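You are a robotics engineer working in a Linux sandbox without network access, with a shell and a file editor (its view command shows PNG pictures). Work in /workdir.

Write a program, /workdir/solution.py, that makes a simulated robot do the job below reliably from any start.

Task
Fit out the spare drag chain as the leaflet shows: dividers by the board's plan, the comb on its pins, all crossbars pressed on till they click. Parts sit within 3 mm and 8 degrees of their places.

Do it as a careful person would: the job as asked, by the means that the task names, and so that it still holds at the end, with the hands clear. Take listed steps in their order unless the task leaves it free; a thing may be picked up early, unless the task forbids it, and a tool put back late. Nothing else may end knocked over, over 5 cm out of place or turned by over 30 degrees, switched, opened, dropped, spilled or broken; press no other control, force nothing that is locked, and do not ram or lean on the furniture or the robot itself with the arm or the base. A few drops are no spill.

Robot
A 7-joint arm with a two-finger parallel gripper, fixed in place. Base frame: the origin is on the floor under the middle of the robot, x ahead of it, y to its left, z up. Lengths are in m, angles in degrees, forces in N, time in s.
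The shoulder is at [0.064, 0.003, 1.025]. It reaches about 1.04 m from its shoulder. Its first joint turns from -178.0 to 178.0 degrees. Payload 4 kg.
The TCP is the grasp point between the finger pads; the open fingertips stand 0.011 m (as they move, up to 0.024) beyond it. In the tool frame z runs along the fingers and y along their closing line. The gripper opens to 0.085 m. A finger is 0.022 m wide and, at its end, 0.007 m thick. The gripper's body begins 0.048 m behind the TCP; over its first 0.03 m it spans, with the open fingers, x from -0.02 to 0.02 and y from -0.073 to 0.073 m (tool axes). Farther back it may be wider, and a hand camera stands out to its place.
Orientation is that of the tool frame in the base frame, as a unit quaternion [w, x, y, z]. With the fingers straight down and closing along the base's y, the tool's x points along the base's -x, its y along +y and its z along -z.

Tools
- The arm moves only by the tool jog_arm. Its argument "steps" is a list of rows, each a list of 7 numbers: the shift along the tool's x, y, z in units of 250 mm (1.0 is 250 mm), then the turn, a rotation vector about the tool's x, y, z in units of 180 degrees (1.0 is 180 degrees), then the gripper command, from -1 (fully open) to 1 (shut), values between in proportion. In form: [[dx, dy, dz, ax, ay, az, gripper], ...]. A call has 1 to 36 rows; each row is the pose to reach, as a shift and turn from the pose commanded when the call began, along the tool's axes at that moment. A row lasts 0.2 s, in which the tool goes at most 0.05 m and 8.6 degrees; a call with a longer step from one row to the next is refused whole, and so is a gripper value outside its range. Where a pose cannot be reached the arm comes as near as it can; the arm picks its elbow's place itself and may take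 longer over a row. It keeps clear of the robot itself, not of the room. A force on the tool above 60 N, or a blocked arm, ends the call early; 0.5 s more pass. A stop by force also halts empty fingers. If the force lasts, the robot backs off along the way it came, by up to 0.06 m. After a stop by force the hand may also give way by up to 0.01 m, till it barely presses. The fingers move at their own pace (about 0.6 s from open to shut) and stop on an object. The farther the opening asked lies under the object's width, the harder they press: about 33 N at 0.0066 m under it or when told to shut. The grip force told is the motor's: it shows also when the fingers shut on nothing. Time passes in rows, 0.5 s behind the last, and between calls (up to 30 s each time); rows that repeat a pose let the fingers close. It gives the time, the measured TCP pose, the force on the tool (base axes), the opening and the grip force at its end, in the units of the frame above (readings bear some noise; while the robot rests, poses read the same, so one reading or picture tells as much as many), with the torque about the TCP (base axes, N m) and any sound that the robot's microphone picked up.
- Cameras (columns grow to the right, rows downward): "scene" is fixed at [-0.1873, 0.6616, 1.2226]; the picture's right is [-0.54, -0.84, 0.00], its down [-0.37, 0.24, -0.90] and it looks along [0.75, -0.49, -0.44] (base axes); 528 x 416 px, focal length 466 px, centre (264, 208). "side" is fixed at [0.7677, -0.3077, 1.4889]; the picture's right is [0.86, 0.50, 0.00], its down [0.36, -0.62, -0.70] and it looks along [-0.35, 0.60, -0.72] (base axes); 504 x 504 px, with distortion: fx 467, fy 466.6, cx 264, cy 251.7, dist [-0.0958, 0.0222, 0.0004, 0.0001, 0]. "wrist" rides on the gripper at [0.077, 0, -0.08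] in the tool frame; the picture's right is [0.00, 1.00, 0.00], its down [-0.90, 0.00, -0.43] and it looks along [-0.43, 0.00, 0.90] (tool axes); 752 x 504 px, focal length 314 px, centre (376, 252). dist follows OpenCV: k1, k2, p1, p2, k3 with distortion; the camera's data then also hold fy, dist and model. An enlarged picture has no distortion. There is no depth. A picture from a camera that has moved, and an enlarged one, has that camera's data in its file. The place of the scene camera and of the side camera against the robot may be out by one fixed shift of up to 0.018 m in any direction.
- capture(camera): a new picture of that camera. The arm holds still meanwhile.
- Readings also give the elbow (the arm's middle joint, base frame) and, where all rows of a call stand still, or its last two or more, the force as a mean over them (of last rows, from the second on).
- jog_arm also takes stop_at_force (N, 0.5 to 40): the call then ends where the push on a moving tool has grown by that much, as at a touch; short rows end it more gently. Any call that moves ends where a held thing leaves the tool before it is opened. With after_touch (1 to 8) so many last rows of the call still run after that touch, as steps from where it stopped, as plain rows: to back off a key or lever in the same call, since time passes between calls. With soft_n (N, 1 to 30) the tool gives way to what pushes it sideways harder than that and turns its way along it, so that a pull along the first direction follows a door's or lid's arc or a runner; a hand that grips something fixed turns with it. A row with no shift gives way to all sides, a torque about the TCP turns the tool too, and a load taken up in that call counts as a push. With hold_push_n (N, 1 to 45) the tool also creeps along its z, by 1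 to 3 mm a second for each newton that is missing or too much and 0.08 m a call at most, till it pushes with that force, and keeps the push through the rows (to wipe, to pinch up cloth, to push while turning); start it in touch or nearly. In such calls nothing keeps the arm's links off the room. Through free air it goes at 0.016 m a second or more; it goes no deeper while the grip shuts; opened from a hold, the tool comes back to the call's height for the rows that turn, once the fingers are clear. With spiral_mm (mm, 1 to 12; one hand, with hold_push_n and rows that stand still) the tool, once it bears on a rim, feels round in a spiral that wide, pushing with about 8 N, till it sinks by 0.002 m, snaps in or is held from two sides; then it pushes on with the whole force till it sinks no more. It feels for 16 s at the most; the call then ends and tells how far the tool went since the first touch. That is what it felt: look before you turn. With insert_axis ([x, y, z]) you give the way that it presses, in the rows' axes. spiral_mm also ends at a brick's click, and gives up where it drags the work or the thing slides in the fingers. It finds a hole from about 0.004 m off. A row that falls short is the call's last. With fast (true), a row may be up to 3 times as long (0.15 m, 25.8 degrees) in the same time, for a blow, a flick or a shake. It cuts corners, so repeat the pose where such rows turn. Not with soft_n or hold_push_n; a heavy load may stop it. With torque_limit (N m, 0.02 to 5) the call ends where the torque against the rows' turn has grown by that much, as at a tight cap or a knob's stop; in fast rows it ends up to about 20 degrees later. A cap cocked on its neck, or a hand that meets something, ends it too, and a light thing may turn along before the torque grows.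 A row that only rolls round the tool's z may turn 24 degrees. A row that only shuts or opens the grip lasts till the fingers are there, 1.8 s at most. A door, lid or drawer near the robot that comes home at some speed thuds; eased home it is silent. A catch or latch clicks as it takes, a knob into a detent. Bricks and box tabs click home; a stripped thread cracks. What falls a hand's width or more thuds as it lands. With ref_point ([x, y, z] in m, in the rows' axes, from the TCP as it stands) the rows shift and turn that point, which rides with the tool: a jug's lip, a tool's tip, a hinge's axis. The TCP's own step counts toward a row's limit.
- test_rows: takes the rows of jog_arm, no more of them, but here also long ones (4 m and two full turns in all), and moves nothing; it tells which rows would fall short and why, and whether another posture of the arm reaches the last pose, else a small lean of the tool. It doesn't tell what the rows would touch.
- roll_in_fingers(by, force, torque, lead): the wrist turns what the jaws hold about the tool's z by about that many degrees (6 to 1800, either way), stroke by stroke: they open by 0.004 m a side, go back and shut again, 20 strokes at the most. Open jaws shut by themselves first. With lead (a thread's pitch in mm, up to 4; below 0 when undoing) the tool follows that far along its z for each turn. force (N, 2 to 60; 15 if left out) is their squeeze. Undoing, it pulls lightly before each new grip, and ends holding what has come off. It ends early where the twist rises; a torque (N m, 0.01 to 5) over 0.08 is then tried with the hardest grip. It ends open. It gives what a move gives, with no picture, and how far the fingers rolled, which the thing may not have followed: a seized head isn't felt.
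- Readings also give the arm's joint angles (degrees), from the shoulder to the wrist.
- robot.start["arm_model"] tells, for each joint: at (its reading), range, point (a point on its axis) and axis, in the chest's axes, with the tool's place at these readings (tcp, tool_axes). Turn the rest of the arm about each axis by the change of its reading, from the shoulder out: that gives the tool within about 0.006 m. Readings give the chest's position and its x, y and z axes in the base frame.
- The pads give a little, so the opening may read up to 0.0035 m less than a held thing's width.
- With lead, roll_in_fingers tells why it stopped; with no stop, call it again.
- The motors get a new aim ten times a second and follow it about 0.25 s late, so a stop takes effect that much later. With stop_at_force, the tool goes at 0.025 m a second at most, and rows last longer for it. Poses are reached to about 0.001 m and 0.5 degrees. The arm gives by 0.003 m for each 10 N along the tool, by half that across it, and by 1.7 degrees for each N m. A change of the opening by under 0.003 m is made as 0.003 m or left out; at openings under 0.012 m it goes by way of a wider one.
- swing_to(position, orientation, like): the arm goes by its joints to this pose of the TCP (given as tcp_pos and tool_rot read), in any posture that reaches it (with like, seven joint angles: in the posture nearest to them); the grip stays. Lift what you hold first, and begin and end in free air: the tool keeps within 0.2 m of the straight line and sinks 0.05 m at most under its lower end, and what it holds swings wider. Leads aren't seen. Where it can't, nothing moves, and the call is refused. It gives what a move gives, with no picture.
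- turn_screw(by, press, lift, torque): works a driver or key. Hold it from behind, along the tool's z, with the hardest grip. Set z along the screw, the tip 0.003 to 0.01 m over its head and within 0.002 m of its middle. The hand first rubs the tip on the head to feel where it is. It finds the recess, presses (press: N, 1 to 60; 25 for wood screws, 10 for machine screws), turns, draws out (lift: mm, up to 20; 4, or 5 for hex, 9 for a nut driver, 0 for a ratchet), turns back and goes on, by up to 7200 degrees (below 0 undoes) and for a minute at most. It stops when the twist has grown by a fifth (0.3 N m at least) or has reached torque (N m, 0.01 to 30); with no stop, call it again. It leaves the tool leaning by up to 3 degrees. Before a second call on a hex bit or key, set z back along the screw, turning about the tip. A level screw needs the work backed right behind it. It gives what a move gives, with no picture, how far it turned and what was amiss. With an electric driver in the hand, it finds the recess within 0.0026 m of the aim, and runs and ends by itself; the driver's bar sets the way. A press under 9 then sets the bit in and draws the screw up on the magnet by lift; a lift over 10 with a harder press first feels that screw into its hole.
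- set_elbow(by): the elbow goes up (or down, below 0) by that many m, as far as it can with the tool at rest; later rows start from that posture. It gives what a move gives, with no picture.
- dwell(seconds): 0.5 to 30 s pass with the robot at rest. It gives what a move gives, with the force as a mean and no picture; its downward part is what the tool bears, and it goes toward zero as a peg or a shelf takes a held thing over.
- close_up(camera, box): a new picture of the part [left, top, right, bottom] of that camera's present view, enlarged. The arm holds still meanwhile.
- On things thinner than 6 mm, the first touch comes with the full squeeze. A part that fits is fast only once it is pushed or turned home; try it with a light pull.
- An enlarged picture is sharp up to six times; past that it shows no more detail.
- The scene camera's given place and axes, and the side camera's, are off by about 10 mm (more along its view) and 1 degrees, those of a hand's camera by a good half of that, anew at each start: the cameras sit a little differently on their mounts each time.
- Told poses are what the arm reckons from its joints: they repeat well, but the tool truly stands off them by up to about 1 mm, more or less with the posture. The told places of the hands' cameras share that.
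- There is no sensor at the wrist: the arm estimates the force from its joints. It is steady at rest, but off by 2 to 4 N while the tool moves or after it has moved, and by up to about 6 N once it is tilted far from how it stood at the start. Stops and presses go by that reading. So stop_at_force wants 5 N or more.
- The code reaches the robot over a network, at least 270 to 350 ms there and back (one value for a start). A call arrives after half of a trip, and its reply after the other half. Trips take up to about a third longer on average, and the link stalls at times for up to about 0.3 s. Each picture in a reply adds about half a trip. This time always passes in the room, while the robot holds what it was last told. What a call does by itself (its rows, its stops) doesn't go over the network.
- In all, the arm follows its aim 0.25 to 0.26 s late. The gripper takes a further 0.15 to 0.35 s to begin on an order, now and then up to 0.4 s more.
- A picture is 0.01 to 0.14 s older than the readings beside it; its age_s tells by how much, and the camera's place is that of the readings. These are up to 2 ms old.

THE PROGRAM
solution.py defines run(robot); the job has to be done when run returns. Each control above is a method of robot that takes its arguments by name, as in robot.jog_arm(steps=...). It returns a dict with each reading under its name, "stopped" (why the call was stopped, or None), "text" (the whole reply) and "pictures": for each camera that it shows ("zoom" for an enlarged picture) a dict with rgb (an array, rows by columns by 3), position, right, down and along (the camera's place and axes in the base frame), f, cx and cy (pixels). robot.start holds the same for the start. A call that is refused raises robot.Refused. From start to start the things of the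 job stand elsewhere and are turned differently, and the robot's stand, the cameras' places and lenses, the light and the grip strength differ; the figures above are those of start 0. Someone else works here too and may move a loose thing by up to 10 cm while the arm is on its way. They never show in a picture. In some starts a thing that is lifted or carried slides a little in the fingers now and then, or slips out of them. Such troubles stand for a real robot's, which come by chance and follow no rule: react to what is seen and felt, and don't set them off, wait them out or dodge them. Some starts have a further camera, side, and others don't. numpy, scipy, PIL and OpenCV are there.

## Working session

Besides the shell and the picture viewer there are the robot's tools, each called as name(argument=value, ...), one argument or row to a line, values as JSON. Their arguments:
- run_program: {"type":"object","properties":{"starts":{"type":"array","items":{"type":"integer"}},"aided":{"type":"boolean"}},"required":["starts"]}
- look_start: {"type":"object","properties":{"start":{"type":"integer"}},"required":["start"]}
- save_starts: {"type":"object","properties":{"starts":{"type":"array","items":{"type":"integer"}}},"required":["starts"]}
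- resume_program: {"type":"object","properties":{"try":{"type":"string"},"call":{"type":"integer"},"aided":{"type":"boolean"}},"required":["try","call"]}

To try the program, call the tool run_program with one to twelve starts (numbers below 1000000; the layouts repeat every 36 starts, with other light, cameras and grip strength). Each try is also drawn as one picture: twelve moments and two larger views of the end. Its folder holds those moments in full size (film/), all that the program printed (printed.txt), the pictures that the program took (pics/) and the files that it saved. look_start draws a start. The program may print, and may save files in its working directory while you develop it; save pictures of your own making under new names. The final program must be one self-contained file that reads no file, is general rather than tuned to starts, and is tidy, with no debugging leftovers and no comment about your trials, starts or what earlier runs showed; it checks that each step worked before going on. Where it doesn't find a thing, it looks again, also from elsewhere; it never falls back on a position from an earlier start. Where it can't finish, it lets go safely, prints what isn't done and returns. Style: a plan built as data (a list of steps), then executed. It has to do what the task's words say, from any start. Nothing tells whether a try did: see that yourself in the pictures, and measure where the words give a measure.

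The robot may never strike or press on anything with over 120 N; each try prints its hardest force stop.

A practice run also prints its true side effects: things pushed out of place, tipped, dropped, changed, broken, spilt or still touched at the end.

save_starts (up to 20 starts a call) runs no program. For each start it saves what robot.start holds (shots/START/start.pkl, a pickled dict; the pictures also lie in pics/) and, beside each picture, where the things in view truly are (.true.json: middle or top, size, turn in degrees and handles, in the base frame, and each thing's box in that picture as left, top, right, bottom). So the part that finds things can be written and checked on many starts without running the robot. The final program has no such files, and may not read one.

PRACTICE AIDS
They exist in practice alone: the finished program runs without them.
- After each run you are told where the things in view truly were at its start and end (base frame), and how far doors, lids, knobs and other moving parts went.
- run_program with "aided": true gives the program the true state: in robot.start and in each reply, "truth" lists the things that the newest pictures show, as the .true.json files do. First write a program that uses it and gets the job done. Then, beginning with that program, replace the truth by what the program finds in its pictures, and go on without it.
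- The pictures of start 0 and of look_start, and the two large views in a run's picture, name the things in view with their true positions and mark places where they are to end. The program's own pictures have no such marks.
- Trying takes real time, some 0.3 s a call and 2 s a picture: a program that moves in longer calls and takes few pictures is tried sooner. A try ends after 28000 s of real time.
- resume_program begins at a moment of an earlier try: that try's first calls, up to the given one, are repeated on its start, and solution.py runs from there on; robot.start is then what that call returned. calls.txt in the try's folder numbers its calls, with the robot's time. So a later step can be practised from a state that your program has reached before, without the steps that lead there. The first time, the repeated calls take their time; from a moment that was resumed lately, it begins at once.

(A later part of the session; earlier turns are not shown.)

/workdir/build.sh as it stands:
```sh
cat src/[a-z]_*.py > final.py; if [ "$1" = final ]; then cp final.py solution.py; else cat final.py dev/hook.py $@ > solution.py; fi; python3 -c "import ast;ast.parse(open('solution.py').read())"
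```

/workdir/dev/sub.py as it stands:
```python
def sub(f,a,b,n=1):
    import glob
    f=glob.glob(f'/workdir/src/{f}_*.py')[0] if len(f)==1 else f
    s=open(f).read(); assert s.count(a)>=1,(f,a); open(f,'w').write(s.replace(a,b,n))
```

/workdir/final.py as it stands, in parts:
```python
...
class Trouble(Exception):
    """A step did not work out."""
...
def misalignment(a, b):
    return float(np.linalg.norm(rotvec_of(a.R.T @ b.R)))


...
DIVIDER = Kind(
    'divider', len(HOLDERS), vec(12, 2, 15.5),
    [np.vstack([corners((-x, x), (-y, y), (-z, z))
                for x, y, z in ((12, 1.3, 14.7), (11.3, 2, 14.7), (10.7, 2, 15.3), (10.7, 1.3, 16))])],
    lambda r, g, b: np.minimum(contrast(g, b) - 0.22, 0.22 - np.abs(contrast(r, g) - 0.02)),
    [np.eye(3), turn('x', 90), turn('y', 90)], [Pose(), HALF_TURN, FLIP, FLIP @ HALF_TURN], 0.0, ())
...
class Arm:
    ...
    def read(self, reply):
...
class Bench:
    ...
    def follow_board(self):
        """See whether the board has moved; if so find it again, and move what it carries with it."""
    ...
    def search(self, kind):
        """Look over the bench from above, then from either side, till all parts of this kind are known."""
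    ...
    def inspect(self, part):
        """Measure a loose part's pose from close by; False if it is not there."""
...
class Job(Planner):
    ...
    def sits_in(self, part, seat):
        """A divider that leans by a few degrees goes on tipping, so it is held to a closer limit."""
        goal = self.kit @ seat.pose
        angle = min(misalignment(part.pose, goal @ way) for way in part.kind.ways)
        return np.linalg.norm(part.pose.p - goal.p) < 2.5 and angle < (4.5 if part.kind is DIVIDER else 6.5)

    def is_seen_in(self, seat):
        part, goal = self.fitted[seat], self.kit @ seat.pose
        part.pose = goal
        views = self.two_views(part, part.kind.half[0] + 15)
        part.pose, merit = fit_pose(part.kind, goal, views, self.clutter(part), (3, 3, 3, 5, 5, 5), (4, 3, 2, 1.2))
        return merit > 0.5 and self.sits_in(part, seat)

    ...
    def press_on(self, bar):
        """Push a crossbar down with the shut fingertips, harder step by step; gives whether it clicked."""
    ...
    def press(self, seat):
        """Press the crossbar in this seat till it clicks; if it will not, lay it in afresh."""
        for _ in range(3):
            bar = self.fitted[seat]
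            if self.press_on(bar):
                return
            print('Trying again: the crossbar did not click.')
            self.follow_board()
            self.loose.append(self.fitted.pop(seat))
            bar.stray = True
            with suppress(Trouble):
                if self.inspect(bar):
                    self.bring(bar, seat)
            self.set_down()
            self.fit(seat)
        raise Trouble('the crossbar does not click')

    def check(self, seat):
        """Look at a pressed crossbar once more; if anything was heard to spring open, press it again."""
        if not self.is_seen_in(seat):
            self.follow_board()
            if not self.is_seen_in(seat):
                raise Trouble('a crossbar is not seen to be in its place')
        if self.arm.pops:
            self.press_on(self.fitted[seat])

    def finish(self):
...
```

run_program(
  starts=[222],
  aided=true,
)

```text
start 222: the program ran to its end; ended at 1044 s after 512 calls; force stops 0; side effects: none; picture: runs/036_start222/film.png
truly, at the start (base frame, m): yellow divider middle [0.23, 0.661, 0.764], turned -45.0 degrees; yellow divider middle [0.194, 0.697, 0.764], turned -45.0 degrees; yellow divider middle [0.17, 0.601, 0.764], turned -45.0 degrees; yellow divider middle [0.134, 0.636, 0.764], turned -45.0 degrees; yellow divider middle [0.11, 0.541, 0.764], turned -45.0 degrees; yellow divider middle [0.074, 0.576, 0.764], turned -45.0 degrees; strain relief comb middle [0.158, 0.499, 0.762], turned -59.0 degrees; blue crossbar middle [0.547, 0.422, 0.754], turned -17.0 degrees; blue crossbar middle [0.552, 0.314, 0.754], turned -179.0 degrees; blue crossbar middle [0.642, 0.262, 0.745], turned -4.0 degrees; blue crossbar middle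 [0.384, 0.25, 0.754], turned -112.0 degrees; blue crossbar middle [0.449, 0.23, 0.754], turned -45.0 degrees; blue crossbar middle [0.547, 0.185, 0.75], turned 36.0 degrees; chain kit board middle [0.318, 0.445, 0.748], turned -45.0 degrees; spare drag chain middle [0.346, 0.474, 0.775], turned -45.0 degrees
truly, at the end (base frame, m): yellow divider middle [0.339, 0.498, 0.778], turned -44.0 degrees; yellow divider middle [0.261, 0.543, 0.778], turned -45.0 degrees; yellow divider middle [0.416, 0.39, 0.778], turned -45.0 degrees; yellow divider middle [0.354, 0.451, 0.778], turned -45.0 degrees; yellow divider middle [0.277, 0.559, 0.778], turned -45.0 degrees; yellow divider middle [0.431, 0.405, 0.778], turned -45.0 degrees; strain relief comb middle [0.241, 0.58, 0.778], turned -45.0 degrees; blue crossbar middle [0.424, 0.397, 0.801], turned -45.0 degrees; blue crossbar middle [0.362, 0.459, 0.801], turned 135.0 degrees; blue crossbar middle [0.393, 0.428, 0.801], turned 135.0 degrees; blue crossbar middle [0.269, 0.551, 0.801], turned 134.0 degrees; blue crossbar middle [0.3, 0.52, 0.801], turned -45.0 degrees; blue crossbar middle [0.331, 0.489, 0.801], turned 135.0 degrees; spare drag chain middle [0.347, 0.474, 0.775], turned -45.0 degrees; chain kit board middle [0.318, 0.446, 0.748], turned -45.0 degrees; chain leaflet middle [0.556, 0.691, 0.873], turned -53.0 degrees
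Trying again: the comb is no longer where it was.
Stopped: a crossbar is not seen to be in its place. Not done: crossbar of link 1 checked; crossbar of link 2 checked; crossbar of link 3 checked; crossbar of link 4 checked; crossbar of link 5 checked; crossbar of link 6 checked
```

```bash
cd /workdir && grep -n "labels\|TROUBLE\|is_seen_in\|STEP\|pick \|inspect" runs/036_start222/log.txt | cut -c1-200 | head -150
```

```text
1:[11 36s] labels [316.7 445.6 748.6] -44.93 [1.7 0.7 3.5] [ 0.19  0.14 -0.45] [0.8 1.  1.  1. ]
2:[19 57s] labels [316.5 445.8 748.9] -44.86 [2.4 1.2 3. ] [ 0.29 -0.04 -0.5 ] [0.81 1.   1.   1.   0.96 0.95 0.24 0.46]
12:[21 70s] STEP fit divider [-109.   29.   30.]
13:[25 81s] inspect True divider [-264.6   91.4   14.5] yaw -0.0 pitch 0.0 roll 0.0 [0.76 0.76 0.25 0.52 0.24 0.29 0.73 0.64 0.37 0.24]  |true-est [0.6 0.3 0.6] yaw -0 tilt 0
15:[27 88s]     pick divider [ 0.7 -0.6  0.1] [ 0.1  0.  -0.1] merit 0.87  |true-est [-0.1  0.9  0.6] yaw -0 tilt 0
20:[47 122s]     is_seen_in divider [ 0.5 -0.2 -0.8] [ 0.  -0.3  0.1] merit 0.81  |true-est [0.7 1.  0.2] yaw -0 tilt 0
21:[47 122s] STEP fit divider [-109.   51.   30.]
22:[51 129s] inspect True divider [-214.7  -80.5   14.5] yaw -0.3 pitch 0.0 roll -0.0 [0.79 0.79 0.24 0.5  0.24 0.4  0.71 0.81 0.3  0.24]  |true-est [1.2 2.4 0.6] yaw -0 tilt 0
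24:[53 138s]     pick divider [0.2 0.4 0. ] [0.  0.  0.1] merit 0.95  |true-est [1.  2.  0.6] yaw -0 tilt 0
29:[71 169s]     is_seen_in divider [ 0.6  0.6 -0.8] [ 3.2 -0.2  0.1] merit 0.78  |true-est [0.7 0.9 0.2] yaw -0 tilt 0
30:[71 169s] STEP fit divider [-22.  51.  30.]
31:[75 176s] inspect True divider [-214.2   91.3   14.5] yaw -0.1 pitch 0.0 roll 0.0 [0.75 0.75 0.25 0.52 0.24 0.28 0.78 0.67 0.37 0.24]  |true-est [1.1 0.3 0.6] yaw -0 tilt 0
33:[77 182s]     pick divider [ 0.6 -0.8  0.1] [ 0.   0.  -0.1] merit 0.87  |true-est [0.6 1.  0.6] yaw -0 tilt 0
38:[97 217s]     is_seen_in divider [ 0.3  0.3 -0.1] [0.6 0.2 0.1] merit 0.91  |true-est [ 1.3  0.9 -0.5] yaw 1 tilt 0
39:[97 217s] STEP fit divider [22. 29. 30.]
40:[101 224s] inspect True divider [-264.5    4.9   14.8] yaw -0.2 pitch 0.0 roll -0.0 [0.76 0.76 0.25 0.5  0.24 0.4  0.71 0.75 0.47 0.24]  |true-est [1.  1.3 0.3] yaw -0 tilt 0
42:[103 229s]     pick divider [0.6 0.7 0.1] [ 0.   0.  -0.1] merit 0.83  |true-est [0.4 0.6 0.2] yaw -0 tilt 0
47:[122 263s]     is_seen_in divider [ 0.4 -0.1 -0.1] [ 0.1  0.7 -0.3] merit 0.95  |true-est [ 0.7  1.3 -0.5] yaw -0 tilt 0
48:[122 263s] STEP fit divider [109.  29.  30.]
49:[126 270s] inspect True divider [-214.5    4.9   14.8] yaw -0.3 pitch -0.0 roll -0.0 [0.78 0.78 0.24 0.49 0.24 0.4  0.73 0.76 0.28 0.24]  |true-est [1.2 1.9 0.3] yaw -0 tilt 0
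51:[128 275s]     pick divider [0.6 0.6 0.1] [ 0.   0.  -0.1] merit 0.82  |true-est [0.6 1.2 0.2] yaw -0 tilt 0
59:[154 319s]     is_seen_in divider [ 0.3  0.5 -0.6] [ 0.6 -0.3 -0.2] merit 0.83  |true-est [1.2 0.5 0. ] yaw -0 tilt 0
60:[154 319s] STEP fit divider [109.  51.  30.]
61:[158 327s] inspect True divider [-264.7  -79.8   15. ] yaw -0.3 pitch -0.0 roll -0.0 [0.83 0.83 0.24 0.51]  |true-est [1.  1.1 0.1] yaw -0 tilt 0
63:[160 336s]     pick divider [0.2 0.4 0. ] [0.  0.1 0.1] merit 0.97  |true-est [0.8 0.8 0.1] yaw -0 tilt 0
68:[179 371s]     is_seen_in divider [ 0.6  0.6 -0.4] [ 2.7 -0.2  0.1] merit 0.77  |true-est [ 0.2  0.3 -0.2] yaw -0 tilt 0
69:[179 371s] STEP fit comb [-149.   40.   29.]
70:[183 380s] inspect True comb [-150.3  -73.7   12.1] yaw 75.6 pitch -0.0 roll 0.0 [0.78 0.78 0.36 0.38 0.47 0.36 0.43 0.43 0.43 0.43 0.36]  |true-est [ 0.5 -0.3  1. ] yaw -14 tilt 0
72:[185 386s]     pick comb [0. 0. 0.] [0. 0. 0.] merit 0.00  |true-est [59.2  3.1  1. ] yaw -27 tilt 0
73:[185 386s] TROUBLE the comb is no longer where it was
74:[187 390s] labels [317.4 445.4 748.9] -44.97 [2.4 1.3 3. ] [ 0.32  0.04 -0.49] [1.]
75:[191 398s] inspect False comb [-150.3  -73.7   12.1] yaw 75.6 pitch -0.0 roll 0.0 [0.   0.36 0.22 0.13 0.11 0.19 0.13 0.27 0.34 0.29 0.3 ]  |true-est [59.2  3.1  1. ] yaw -27 tilt 0
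76:[193 402s] labels [317.8 445.9 748.9] -44.95 [2.4 1.3 3. ] [ 0.39 -0.08 -0.52] [0.97]
77:[210 455s] inspect True comb [-91.1 -71.2  11.3] yaw 62.6 pitch 0.0 roll 0.0 [0.76 0.76 0.34 0.36 0.46 0.76 0.34 0.38 0.46 0.76 0.34 0.38 0.46 0.38 0.43 0.43 0.47 0.47 0.34 0.72 0.72 0.34 0.35 0.42
79:[218 475s] inspect True comb [-91.  -71.2  11.5] yaw 62.6 pitch 0.0 roll 0.0 [0.77 0.77 0.36 0.37 0.48 0.77 0.36 0.37 0.48 0.77 0.36 0.37 0.48 0.37 0.41 0.41 0.45 0.45 0.36 0.7  0.7  0.34 0.34 0.41
81:[220 484s]     pick comb [-1.2  0.4  0.4] [-0.1  0.2  0.3] merit 0.91  |true-est [0.7 1.5 1.2] yaw -27 tilt 0
95:[257 546s]     is_seen_in comb [ 1.7 -0.8 -1. ] [ 0.7 -0.1  0.1] merit 0.82  |true-est [0.1 0.2 1.1] yaw -0 tilt 0
96:[257 546s] STEP fit divider [-109.   29.   30.]
97:[261 553s]     is_seen_in divider [ 1.1  1.  -0.4] [-1.   0.3  0.1] merit 0.85  |true-est [ 0.2 -0.2 -0.2] yaw -0 tilt 0
98:[261 553s] STEP fit divider [-109.   51.   30.]
99:[265 560s]     is_seen_in divider [0.9 1.3 0.4] [ 0.  -0.2 -0.2] merit 0.89  |true-est [ 0.4  0.2 -1. ] yaw -0 tilt 0
100:[265 560s] STEP fit crossbar [-109.   40.   53.]
103:[269 569s] inspect True crossbar [185.7 -91.8   3.9] yaw 22.6 pitch -0.0 roll 0.0 [0.83 0.83 0.68]  |true-est [0.2 0.7 1.3] yaw -67 tilt 0
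105:[272 580s]     pick crossbar [ 0.3 -0.7  0.5] [-0.  -0.5 -0. ] merit 0.89  |true-est [-0.3  1.2  0.7] yaw -67 tilt 0
111:[291 615s]     is_seen_in crossbar [ 0.9 -1.2 -1.7] [ 0.5  0.4 -0.5] merit 0.78  |true-est [0.  0.2 1.9] yaw 180 tilt 0
112:[291 615s] STEP press crossbar [-109.   40.   53.]
116:[296 626s] STEP fit crossbar [-65.  40.  53.]
119:[300 634s] inspect True crossbar [246.4 -59.6   4.5] yaw 89.9 pitch -0.0 roll -0.0 [0.79 0.91 0.68]  |true-est [-0.2  0.2  0.6] yaw -0 tilt 0
121:[302 642s]     pick crossbar [-0.7  0.4  0.4] [ 0.   0.2 -0. ] merit 0.92  |true-est [0.2 0.9 0.2] yaw -0 tilt 0
126:[321 676s]     is_seen_in crossbar [ 0.3 -0.6 -1.7] [ 8.   0.4 -0.1] merit 0.77  |true-est [0.9 0.7 1.9] yaw -0 tilt 0
129:[329 691s] inspect True crossbar [-65.   40.2  52.2] yaw 89.9 pitch -0.0 roll 0.0 [0.67 0.67 0.62 0.67 0.63 0.67 0.64 0.66 0.66 0.68 0.54 0.63 0.65 0.75 0.76 0.68 0.76 0.68 0.76 0.67 0.68 0.7  0.6
130:[329 691s] STEP press crossbar [-65.  40.  53.]
134:[336 706s] STEP fit divider [-22.  51.  30.]
135:[340 713s]     is_seen_in divider [ 0.7  0.7 -0.3] [ 0.7 -0.2  0.1] merit 0.88  |true-est [ 0.9  0.5 -0.3] yaw 1 tilt 0
136:[340 713s] STEP fit crossbar [-22.  40.  53.]
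139:[344 721s] inspect True crossbar [346.3 -22.9  -0.6] yaw 171.0 pitch 6.9 roll 0.4 [0.95 0.95 0.66]  |true-est [1.1 0.7 1.7] yaw 81 tilt 7
141:[346 730s]     pick crossbar [ 0.8 -0.6  0.1] [ 0.   0.2 -0.1] merit 0.96  |true-est [ 1.8 -0.1  1.5] yaw 81 tilt 7
147:[364 764s]     is_seen_in crossbar [ 1.4 -0.8 -0.3] [ 8.1 -0.9  0.9] merit 0.78  |true-est [0.8 0.9 1.5] yaw -179 tilt 16
150:[372 779s] inspect True crossbar [-21.   41.4  52.8] yaw 90.9 pitch 0.0 roll 0.0 [0.7  0.7  0.63 0.7  0.63 0.7  0.5  0.63 0.68 0.68 0.69 0.69 0.64 0.77 0.77 0.67 0.77 0.61 0.77 0.67 0.44 0.72 0.72
151:[372 779s] STEP press crossbar [-22.  40.  53.]
155:[379 794s] STEP fit divider [22. 29. 30.]
156:[383 801s]     is_seen_in divider [-0.   0.5 -0.1] [ 1.8 -0.7  0.1] merit 0.75  |true-est [ 1.1  0.7 -0.5] yaw -0 tilt 0
157:[383 801s] STEP fit crossbar [22. 40. 53.]
160:[387 809s] inspect True crossbar [259.8  71.6   4.9] yaw 135.7 pitch -0.0 roll -0.0 [0.85 0.89 0.68]  |true-est [0.1 1.2 0.2] yaw -134 tilt 0
162:[389 815s]     pick crossbar [0.3 0.1 0.3] [0. 0. 0.] merit 0.95  |true-est [ 0.4  1.1 -0. ] yaw -134 tilt 0
167:[409 850s]     is_seen_in crossbar [-0.  -0.9 -1.7] [ 2.8  0.6 -0.6] merit 0.76  |true-est [0.9 0.8 1.9] yaw 180 tilt 0
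168:[409 850s] STEP press crossbar [22. 40. 53.]
171:[415 863s] STEP fit crossbar [65. 40. 53.]
174:[419 870s] inspect True crossbar [360.6  98.3  -4.1] yaw 130.6 pitch 0.0 roll 0.0 [0.85 0.85 0.62]  |true-est [-0.2  1.1  0.2] yaw 41 tilt 0
176:[421 877s]     pick crossbar [ 0.5 -1.   0. ] [0.  0.2 0. ] merit 0.98  |true-est [-0.7  0.1  0.2] yaw 41 tilt 0
184:[447 922s]     is_seen_in crossbar [ 0.3 -0.  -1. ] [ 4.8  0.3 -0.1] merit 0.76  |true-est [1.3 1.1 1.2] yaw 180 tilt 0
185:[447 922s] STEP press crossbar [65. 40. 53.]
188:[451 932s] STEP fit divider [109.  29.  30.]
189:[455 939s]     is_seen_in divider [0.8 0.5 0.5] [ 0.3 -0.1 -0.3] merit 0.84  |true-est [ 0.   1.2 -1.1] yaw -0 tilt 0
190:[455 939s] STEP fit divider [109.  51.  30.]
191:[459 946s]     is_seen_in divider [ 0.9  0.4 -0.2] [ 1.1 -0.4  0.1] merit 0.85  |true-est [-0.1  0.5 -0.4] yaw -0 tilt 0
192:[459 946s] STEP fit crossbar [109.  40.  53.]
195:[463 954s] inspect True crossbar [179.5 144.9   4.3] yaw 117.9 pitch -0.0 roll 0.0 [0.9  0.9  0.65]  |true-est [0.6 0.9 0.8] yaw 28 tilt 0
197:[465 960s]     pick crossbar [-0.2  0.1  0.3] [0.  0.2 0. ] merit 0.95  |true-est [0.7 1.1 0.6] yaw 28 tilt 0
205:[491 1002s]     is_seen_in crossbar [ 0.1 -0.3 -1.5] [ 0.5  0.7 -0.2] merit 0.80  |true-est [1.2 1.2 1.7] yaw -0 tilt 0
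206:[491 1002s] STEP press crossbar [109.  40.  53.]
209:[497 1014s] STEP fit comb [-149.   40.   29.]
210:[501 1022s]     is_seen_in comb [ 1.5 -0.5  1.5] [ 6.3  0.1 -0.1] merit 0.59  |true-est [ 0.4  0.4 -1.4] yaw -0 tilt 0
211:[505 1029s]     is_seen_in crossbar [ 1.  -1.  -2.9] [ 0.8  0.4 -0.5] merit 0.84  |true-est [0.3 0.1 2.1] yaw 179 tilt 0
212:[507 1034s] labels [317.5 445.7 749. ] -44.94 [2.4 1.3 3. ] [ 0.42 -0.02 -0.5 ] [0.95]
213:[511 1041s]     is_seen_in crossbar [ 0.8 -0.8 -2.8] [ 0.9  0.5 -0.4] merit 0.84  |true-est [0.5 0.3 2.1] yaw 179 tilt 0
214:[511 1041s] TROUBLE a crossbar is not seen to be in its place
```

```bash
cd /workdir && cat > dev/t31.py <<'E'
import glob,re,numpy as np
np.set_printoptions(suppress=True,linewidth=200,precision=2)
rows={}
for f in sorted(glob.glob('runs/0[23]*_start*/log.txt')):
    if int(f[5:8])<26: continue
    L=open(f).read().split('\n'); last=None
    for i,l in enumerate(L):
        m=re.search(r'is_seen_in (\w+) \[(.*?)\] \[(.*?)\] merit ([\d.]+)(?:.*true-est \[(.*?)\] yaw (\S+) tilt (\S+))?',l)
        if m and m[5]:
            p,r,t=(np.array(m[k].split(),float) for k in (2,3,5))
            rows.setdefault(m[1],[]).append((f[5:-8],l[:12],p,r,float(m[4]),t,float(m[7])))
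for k,R in rows.items():
    good=[r for r in R if (r[6]<3 or r[6]>177) and np.linalg.norm(r[5])<4 and r[4]>0.4]
    print(k,len(R),len(good))
    P=np.array([r[2] for r in good]); A=np.array([np.linalg.norm(r[3]) for r in good]); M=np.array([r[4] for r in good])
    q=[0,1,5,50,95,99,100]
    print(' lateral',np.percentile(np.hypot(P[:,0],P[:,1]),q)); print(' z',np.percentile(P[:,2],q)); print(' norm',np.percentile(np.linalg.norm(P,axis=1),q)); print(' angle',np.percentile(A,q)); print(' merit',np.percentile(M,q))
    for r in R:
        if np.linalg.norm(r[2])>2.3 or np.linalg.norm(r[3])>(4.2 if k=='divider' else 6) or r[4]<0.55: print('   ',*r)
E
python3 dev/t31.py
```

```text
divider 455 451
 lateral [0.   0.05 0.1  0.42 0.92 1.22 1.58]
 z [-4.6  -0.75 -0.4   0.3   1.3   1.8   2.1 ]
 norm [0.1  0.14 0.24 0.69 1.51 2.   4.81]
 angle [0.1  0.22 0.36 0.88 2.09 2.7  3.21]
 merit [0.75 0.8  0.87 0.96 0.98 0.98 0.98]
    029_start1 [587 1166s]  [-0.8 -2.5  0.1] [ 8.7  1.1 -0.9] 0.94 [ 1.5  0.1 -1.4] 11.0
    029_start1 [621 1229s]  [-0.6 -2.1 -0.9] [ 9.1  0.9 -0.1] 0.86 [ 0.5 -0.4 -0.4] 11.0
    031_start17 [577 1165s]  [-0.7 -1.5 -1.1] [8.2 0.7 0.5] 0.65 [-0.5  0.6  1.5] 11.0
    031_start17 [611 1230s]  [-0.6  2.5 -0.3] [-5.3 -1.5 -0.4] 0.37 [0.  0.7 0.6] 11.0
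    034_start125 [325 662s]   [ 1.1  0.9 -4.6] [-2.6 -0.6 -0.5] 0.81 [-0.5 -1.2  3.5] 0.0
crossbar 363 361
 lateral [0.   0.   0.1  0.36 0.8  1.45 3.2 ]
 z [-2.9  -2.14 -1.8  -0.5   1.    2.2   2.8 ]
 norm [0.   0.2  0.3  0.91 2.06 2.88 3.62]
 angle [0.1  0.12 0.24 0.92 2.14 3.14 8.01]
 merit [0.7  0.73 0.75 0.83 0.89 0.91 0.92]
    029_start2 [528 1056s]  [ 3.1  0.8 -1.7] [1.2 0.4 0.3] 0.78 [-0.1  1.  -0.6] 0.0
    030_start16 [577 1146s]  [ 0.   0.6 -2.3] [0.2 0.5 0.2] 0.79 [-0.1 -0.2  1. ] 0.0
    030_start32 [326 656s]   [2.9 0.3 0. ] [-0.9 -0.2 -0. ] 0.84 [-0.4 -1.1  1.1] 0.0
    031_start14 [345 650s]   [ 2.4 -0.1 -0.2] [ 0.7  0.5 -0.6] 0.74 [-0.3 -0.8  0.1] 0.0
    034_start112 [237 474s]   [-0.2  0.5  2.8] [ 2.5 -0.2  0.2] 0.82 [ 1.5  1.5 -2.8] 0.0
    034_start112 [279 552s]   [-0.5  0.5  2.4] [0.4 0.5 0.4] 0.8 [ 1.7  1.7 -2.4] 0.0
    034_start112 [316 620s]   [-0.7  0.4  2.5] [ 0.5  0.1 -0.2] 0.79 [ 1.7  1.7 -2.5] 0.0
    034_start112 [395 760s]   [-0.5  0.5  2.2] [1.  0.4 0.3] 0.78 [ 2.1  1.2 -2.2] 0.0
    036_start222 [321 676s]   [ 0.3 -0.6 -1.7] [ 8.   0.4 -0.1] 0.77 [0.9 0.7 1.9] 0.0
    036_start222 [364 764s]   [ 1.4 -0.8 -0.3] [ 8.1 -0.9  0.9] 0.78 [0.8 0.9 1.5] 16.0
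    036_start222 [505 1029s]  [ 1.  -1.  -2.9] [ 0.8  0.4 -0.5] 0.84 [0.3 0.1 2.1] 0.0
    036_start222 [511 1041s]  [ 0.8 -0.8 -2.8] [ 0.9  0.5 -0.4] 0.84 [0.5 0.3 2.1] 0.0
comb 63 63
 lateral [0.1  0.1  0.15 0.54 1.03 1.69 1.88]
 z [-1.1  -1.04 -0.59  0.1   1.36  1.58  1.7 ]
 norm [0.24 0.28 0.32 0.72 1.57 2.15 2.18]
 angle [0.3  0.3  0.32 1.09 2.31 4.26 6.3 ]
 merit [0.59 0.65 0.73 0.82 0.9  0.91 0.92]
    036_start222 [501 1022s]  [ 1.5 -0.5  1.5] [ 6.3  0.1 -0.1] 0.59 [ 0.4  0.4 -1.4] 0.0
```

```bash
cd /workdir && cat > /tmp/e.py <<'E'
exec(open('dev/sub.py').read())
sub('j','''        """A divider that leans by a few degrees goes on tipping, so it is held to a closer limit."""
        goal = self.kit @ seat.pose
        angle = min(misalignment(part.pose, goal @ way) for way in part.kind.ways)
        return np.linalg.norm(part.pose.p - goal.p) < 2.5 and angle < (4.5 if part.kind is DIVIDER else 6.5)
''','''        """Pictures tell heights least well, and nothing can sit too deep. A divider that leans by
        a few degrees goes on tipping, so it is held to a closer limit."""
        goal = self.kit @ seat.pose
        x, y, z = part.pose.p - goal.p
        angle = min(misalignment(part.pose, goal @ way) for way in part.kind.ways)
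        return np.hypot(x, y) < 2.5 and -5.0 < z < 3.5 and angle < (4.5 if part.kind is DIVIDER else 6.5)
''')
sub('j','''        if not self.is_seen_in(seat):
            self.follow_board()
            if not self.is_seen_in(seat):
                raise Trouble('a crossbar is not seen to be in its place')
        if self.arm.pops:
            self.press_on(self.fitted[seat])
''','''        bar = self.fitted[seat]
        if not self.is_seen_in(seat):
            self.follow_board()
            if not (self.inspect(bar) and self.sits_in(bar, seat)):
                raise Trouble('a crossbar is not seen to be in its place')
        if self.arm.pops:
            self.press_on(bar)
''')
E
python3 /tmp/e.py && sh build.sh && diff final.py dev/final_035.py
```

```text
1537,1538c1537
<         """Pictures tell heights least well, and nothing can sit too deep. A divider that leans by
<         a few degrees goes on tipping, so it is held to a closer limit."""
---
>         """A divider that leans by a few degrees goes on tipping, so it is held to a closer limit."""
1540d1538
<         x, y, z = part.pose.p - goal.p
1542c1540
<         return np.hypot(x, y) < 2.5 and -5.0 < z < 3.5 and angle < (4.5 if part.kind is DIVIDER else 6.5)
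---
>         return np.linalg.norm(part.pose.p - goal.p) < 2.5 and angle < (4.5 if part.kind is DIVIDER else 6.5)
1693d1690
<         bar = self.fitted[seat]
1696c1693
<             if not (self.inspect(bar) and self.sits_in(bar, seat)):
---
>             if not self.is_seen_in(seat):
1699c1696
<             self.press_on(bar)
---
>             self.press_on(self.fitted[seat])
```

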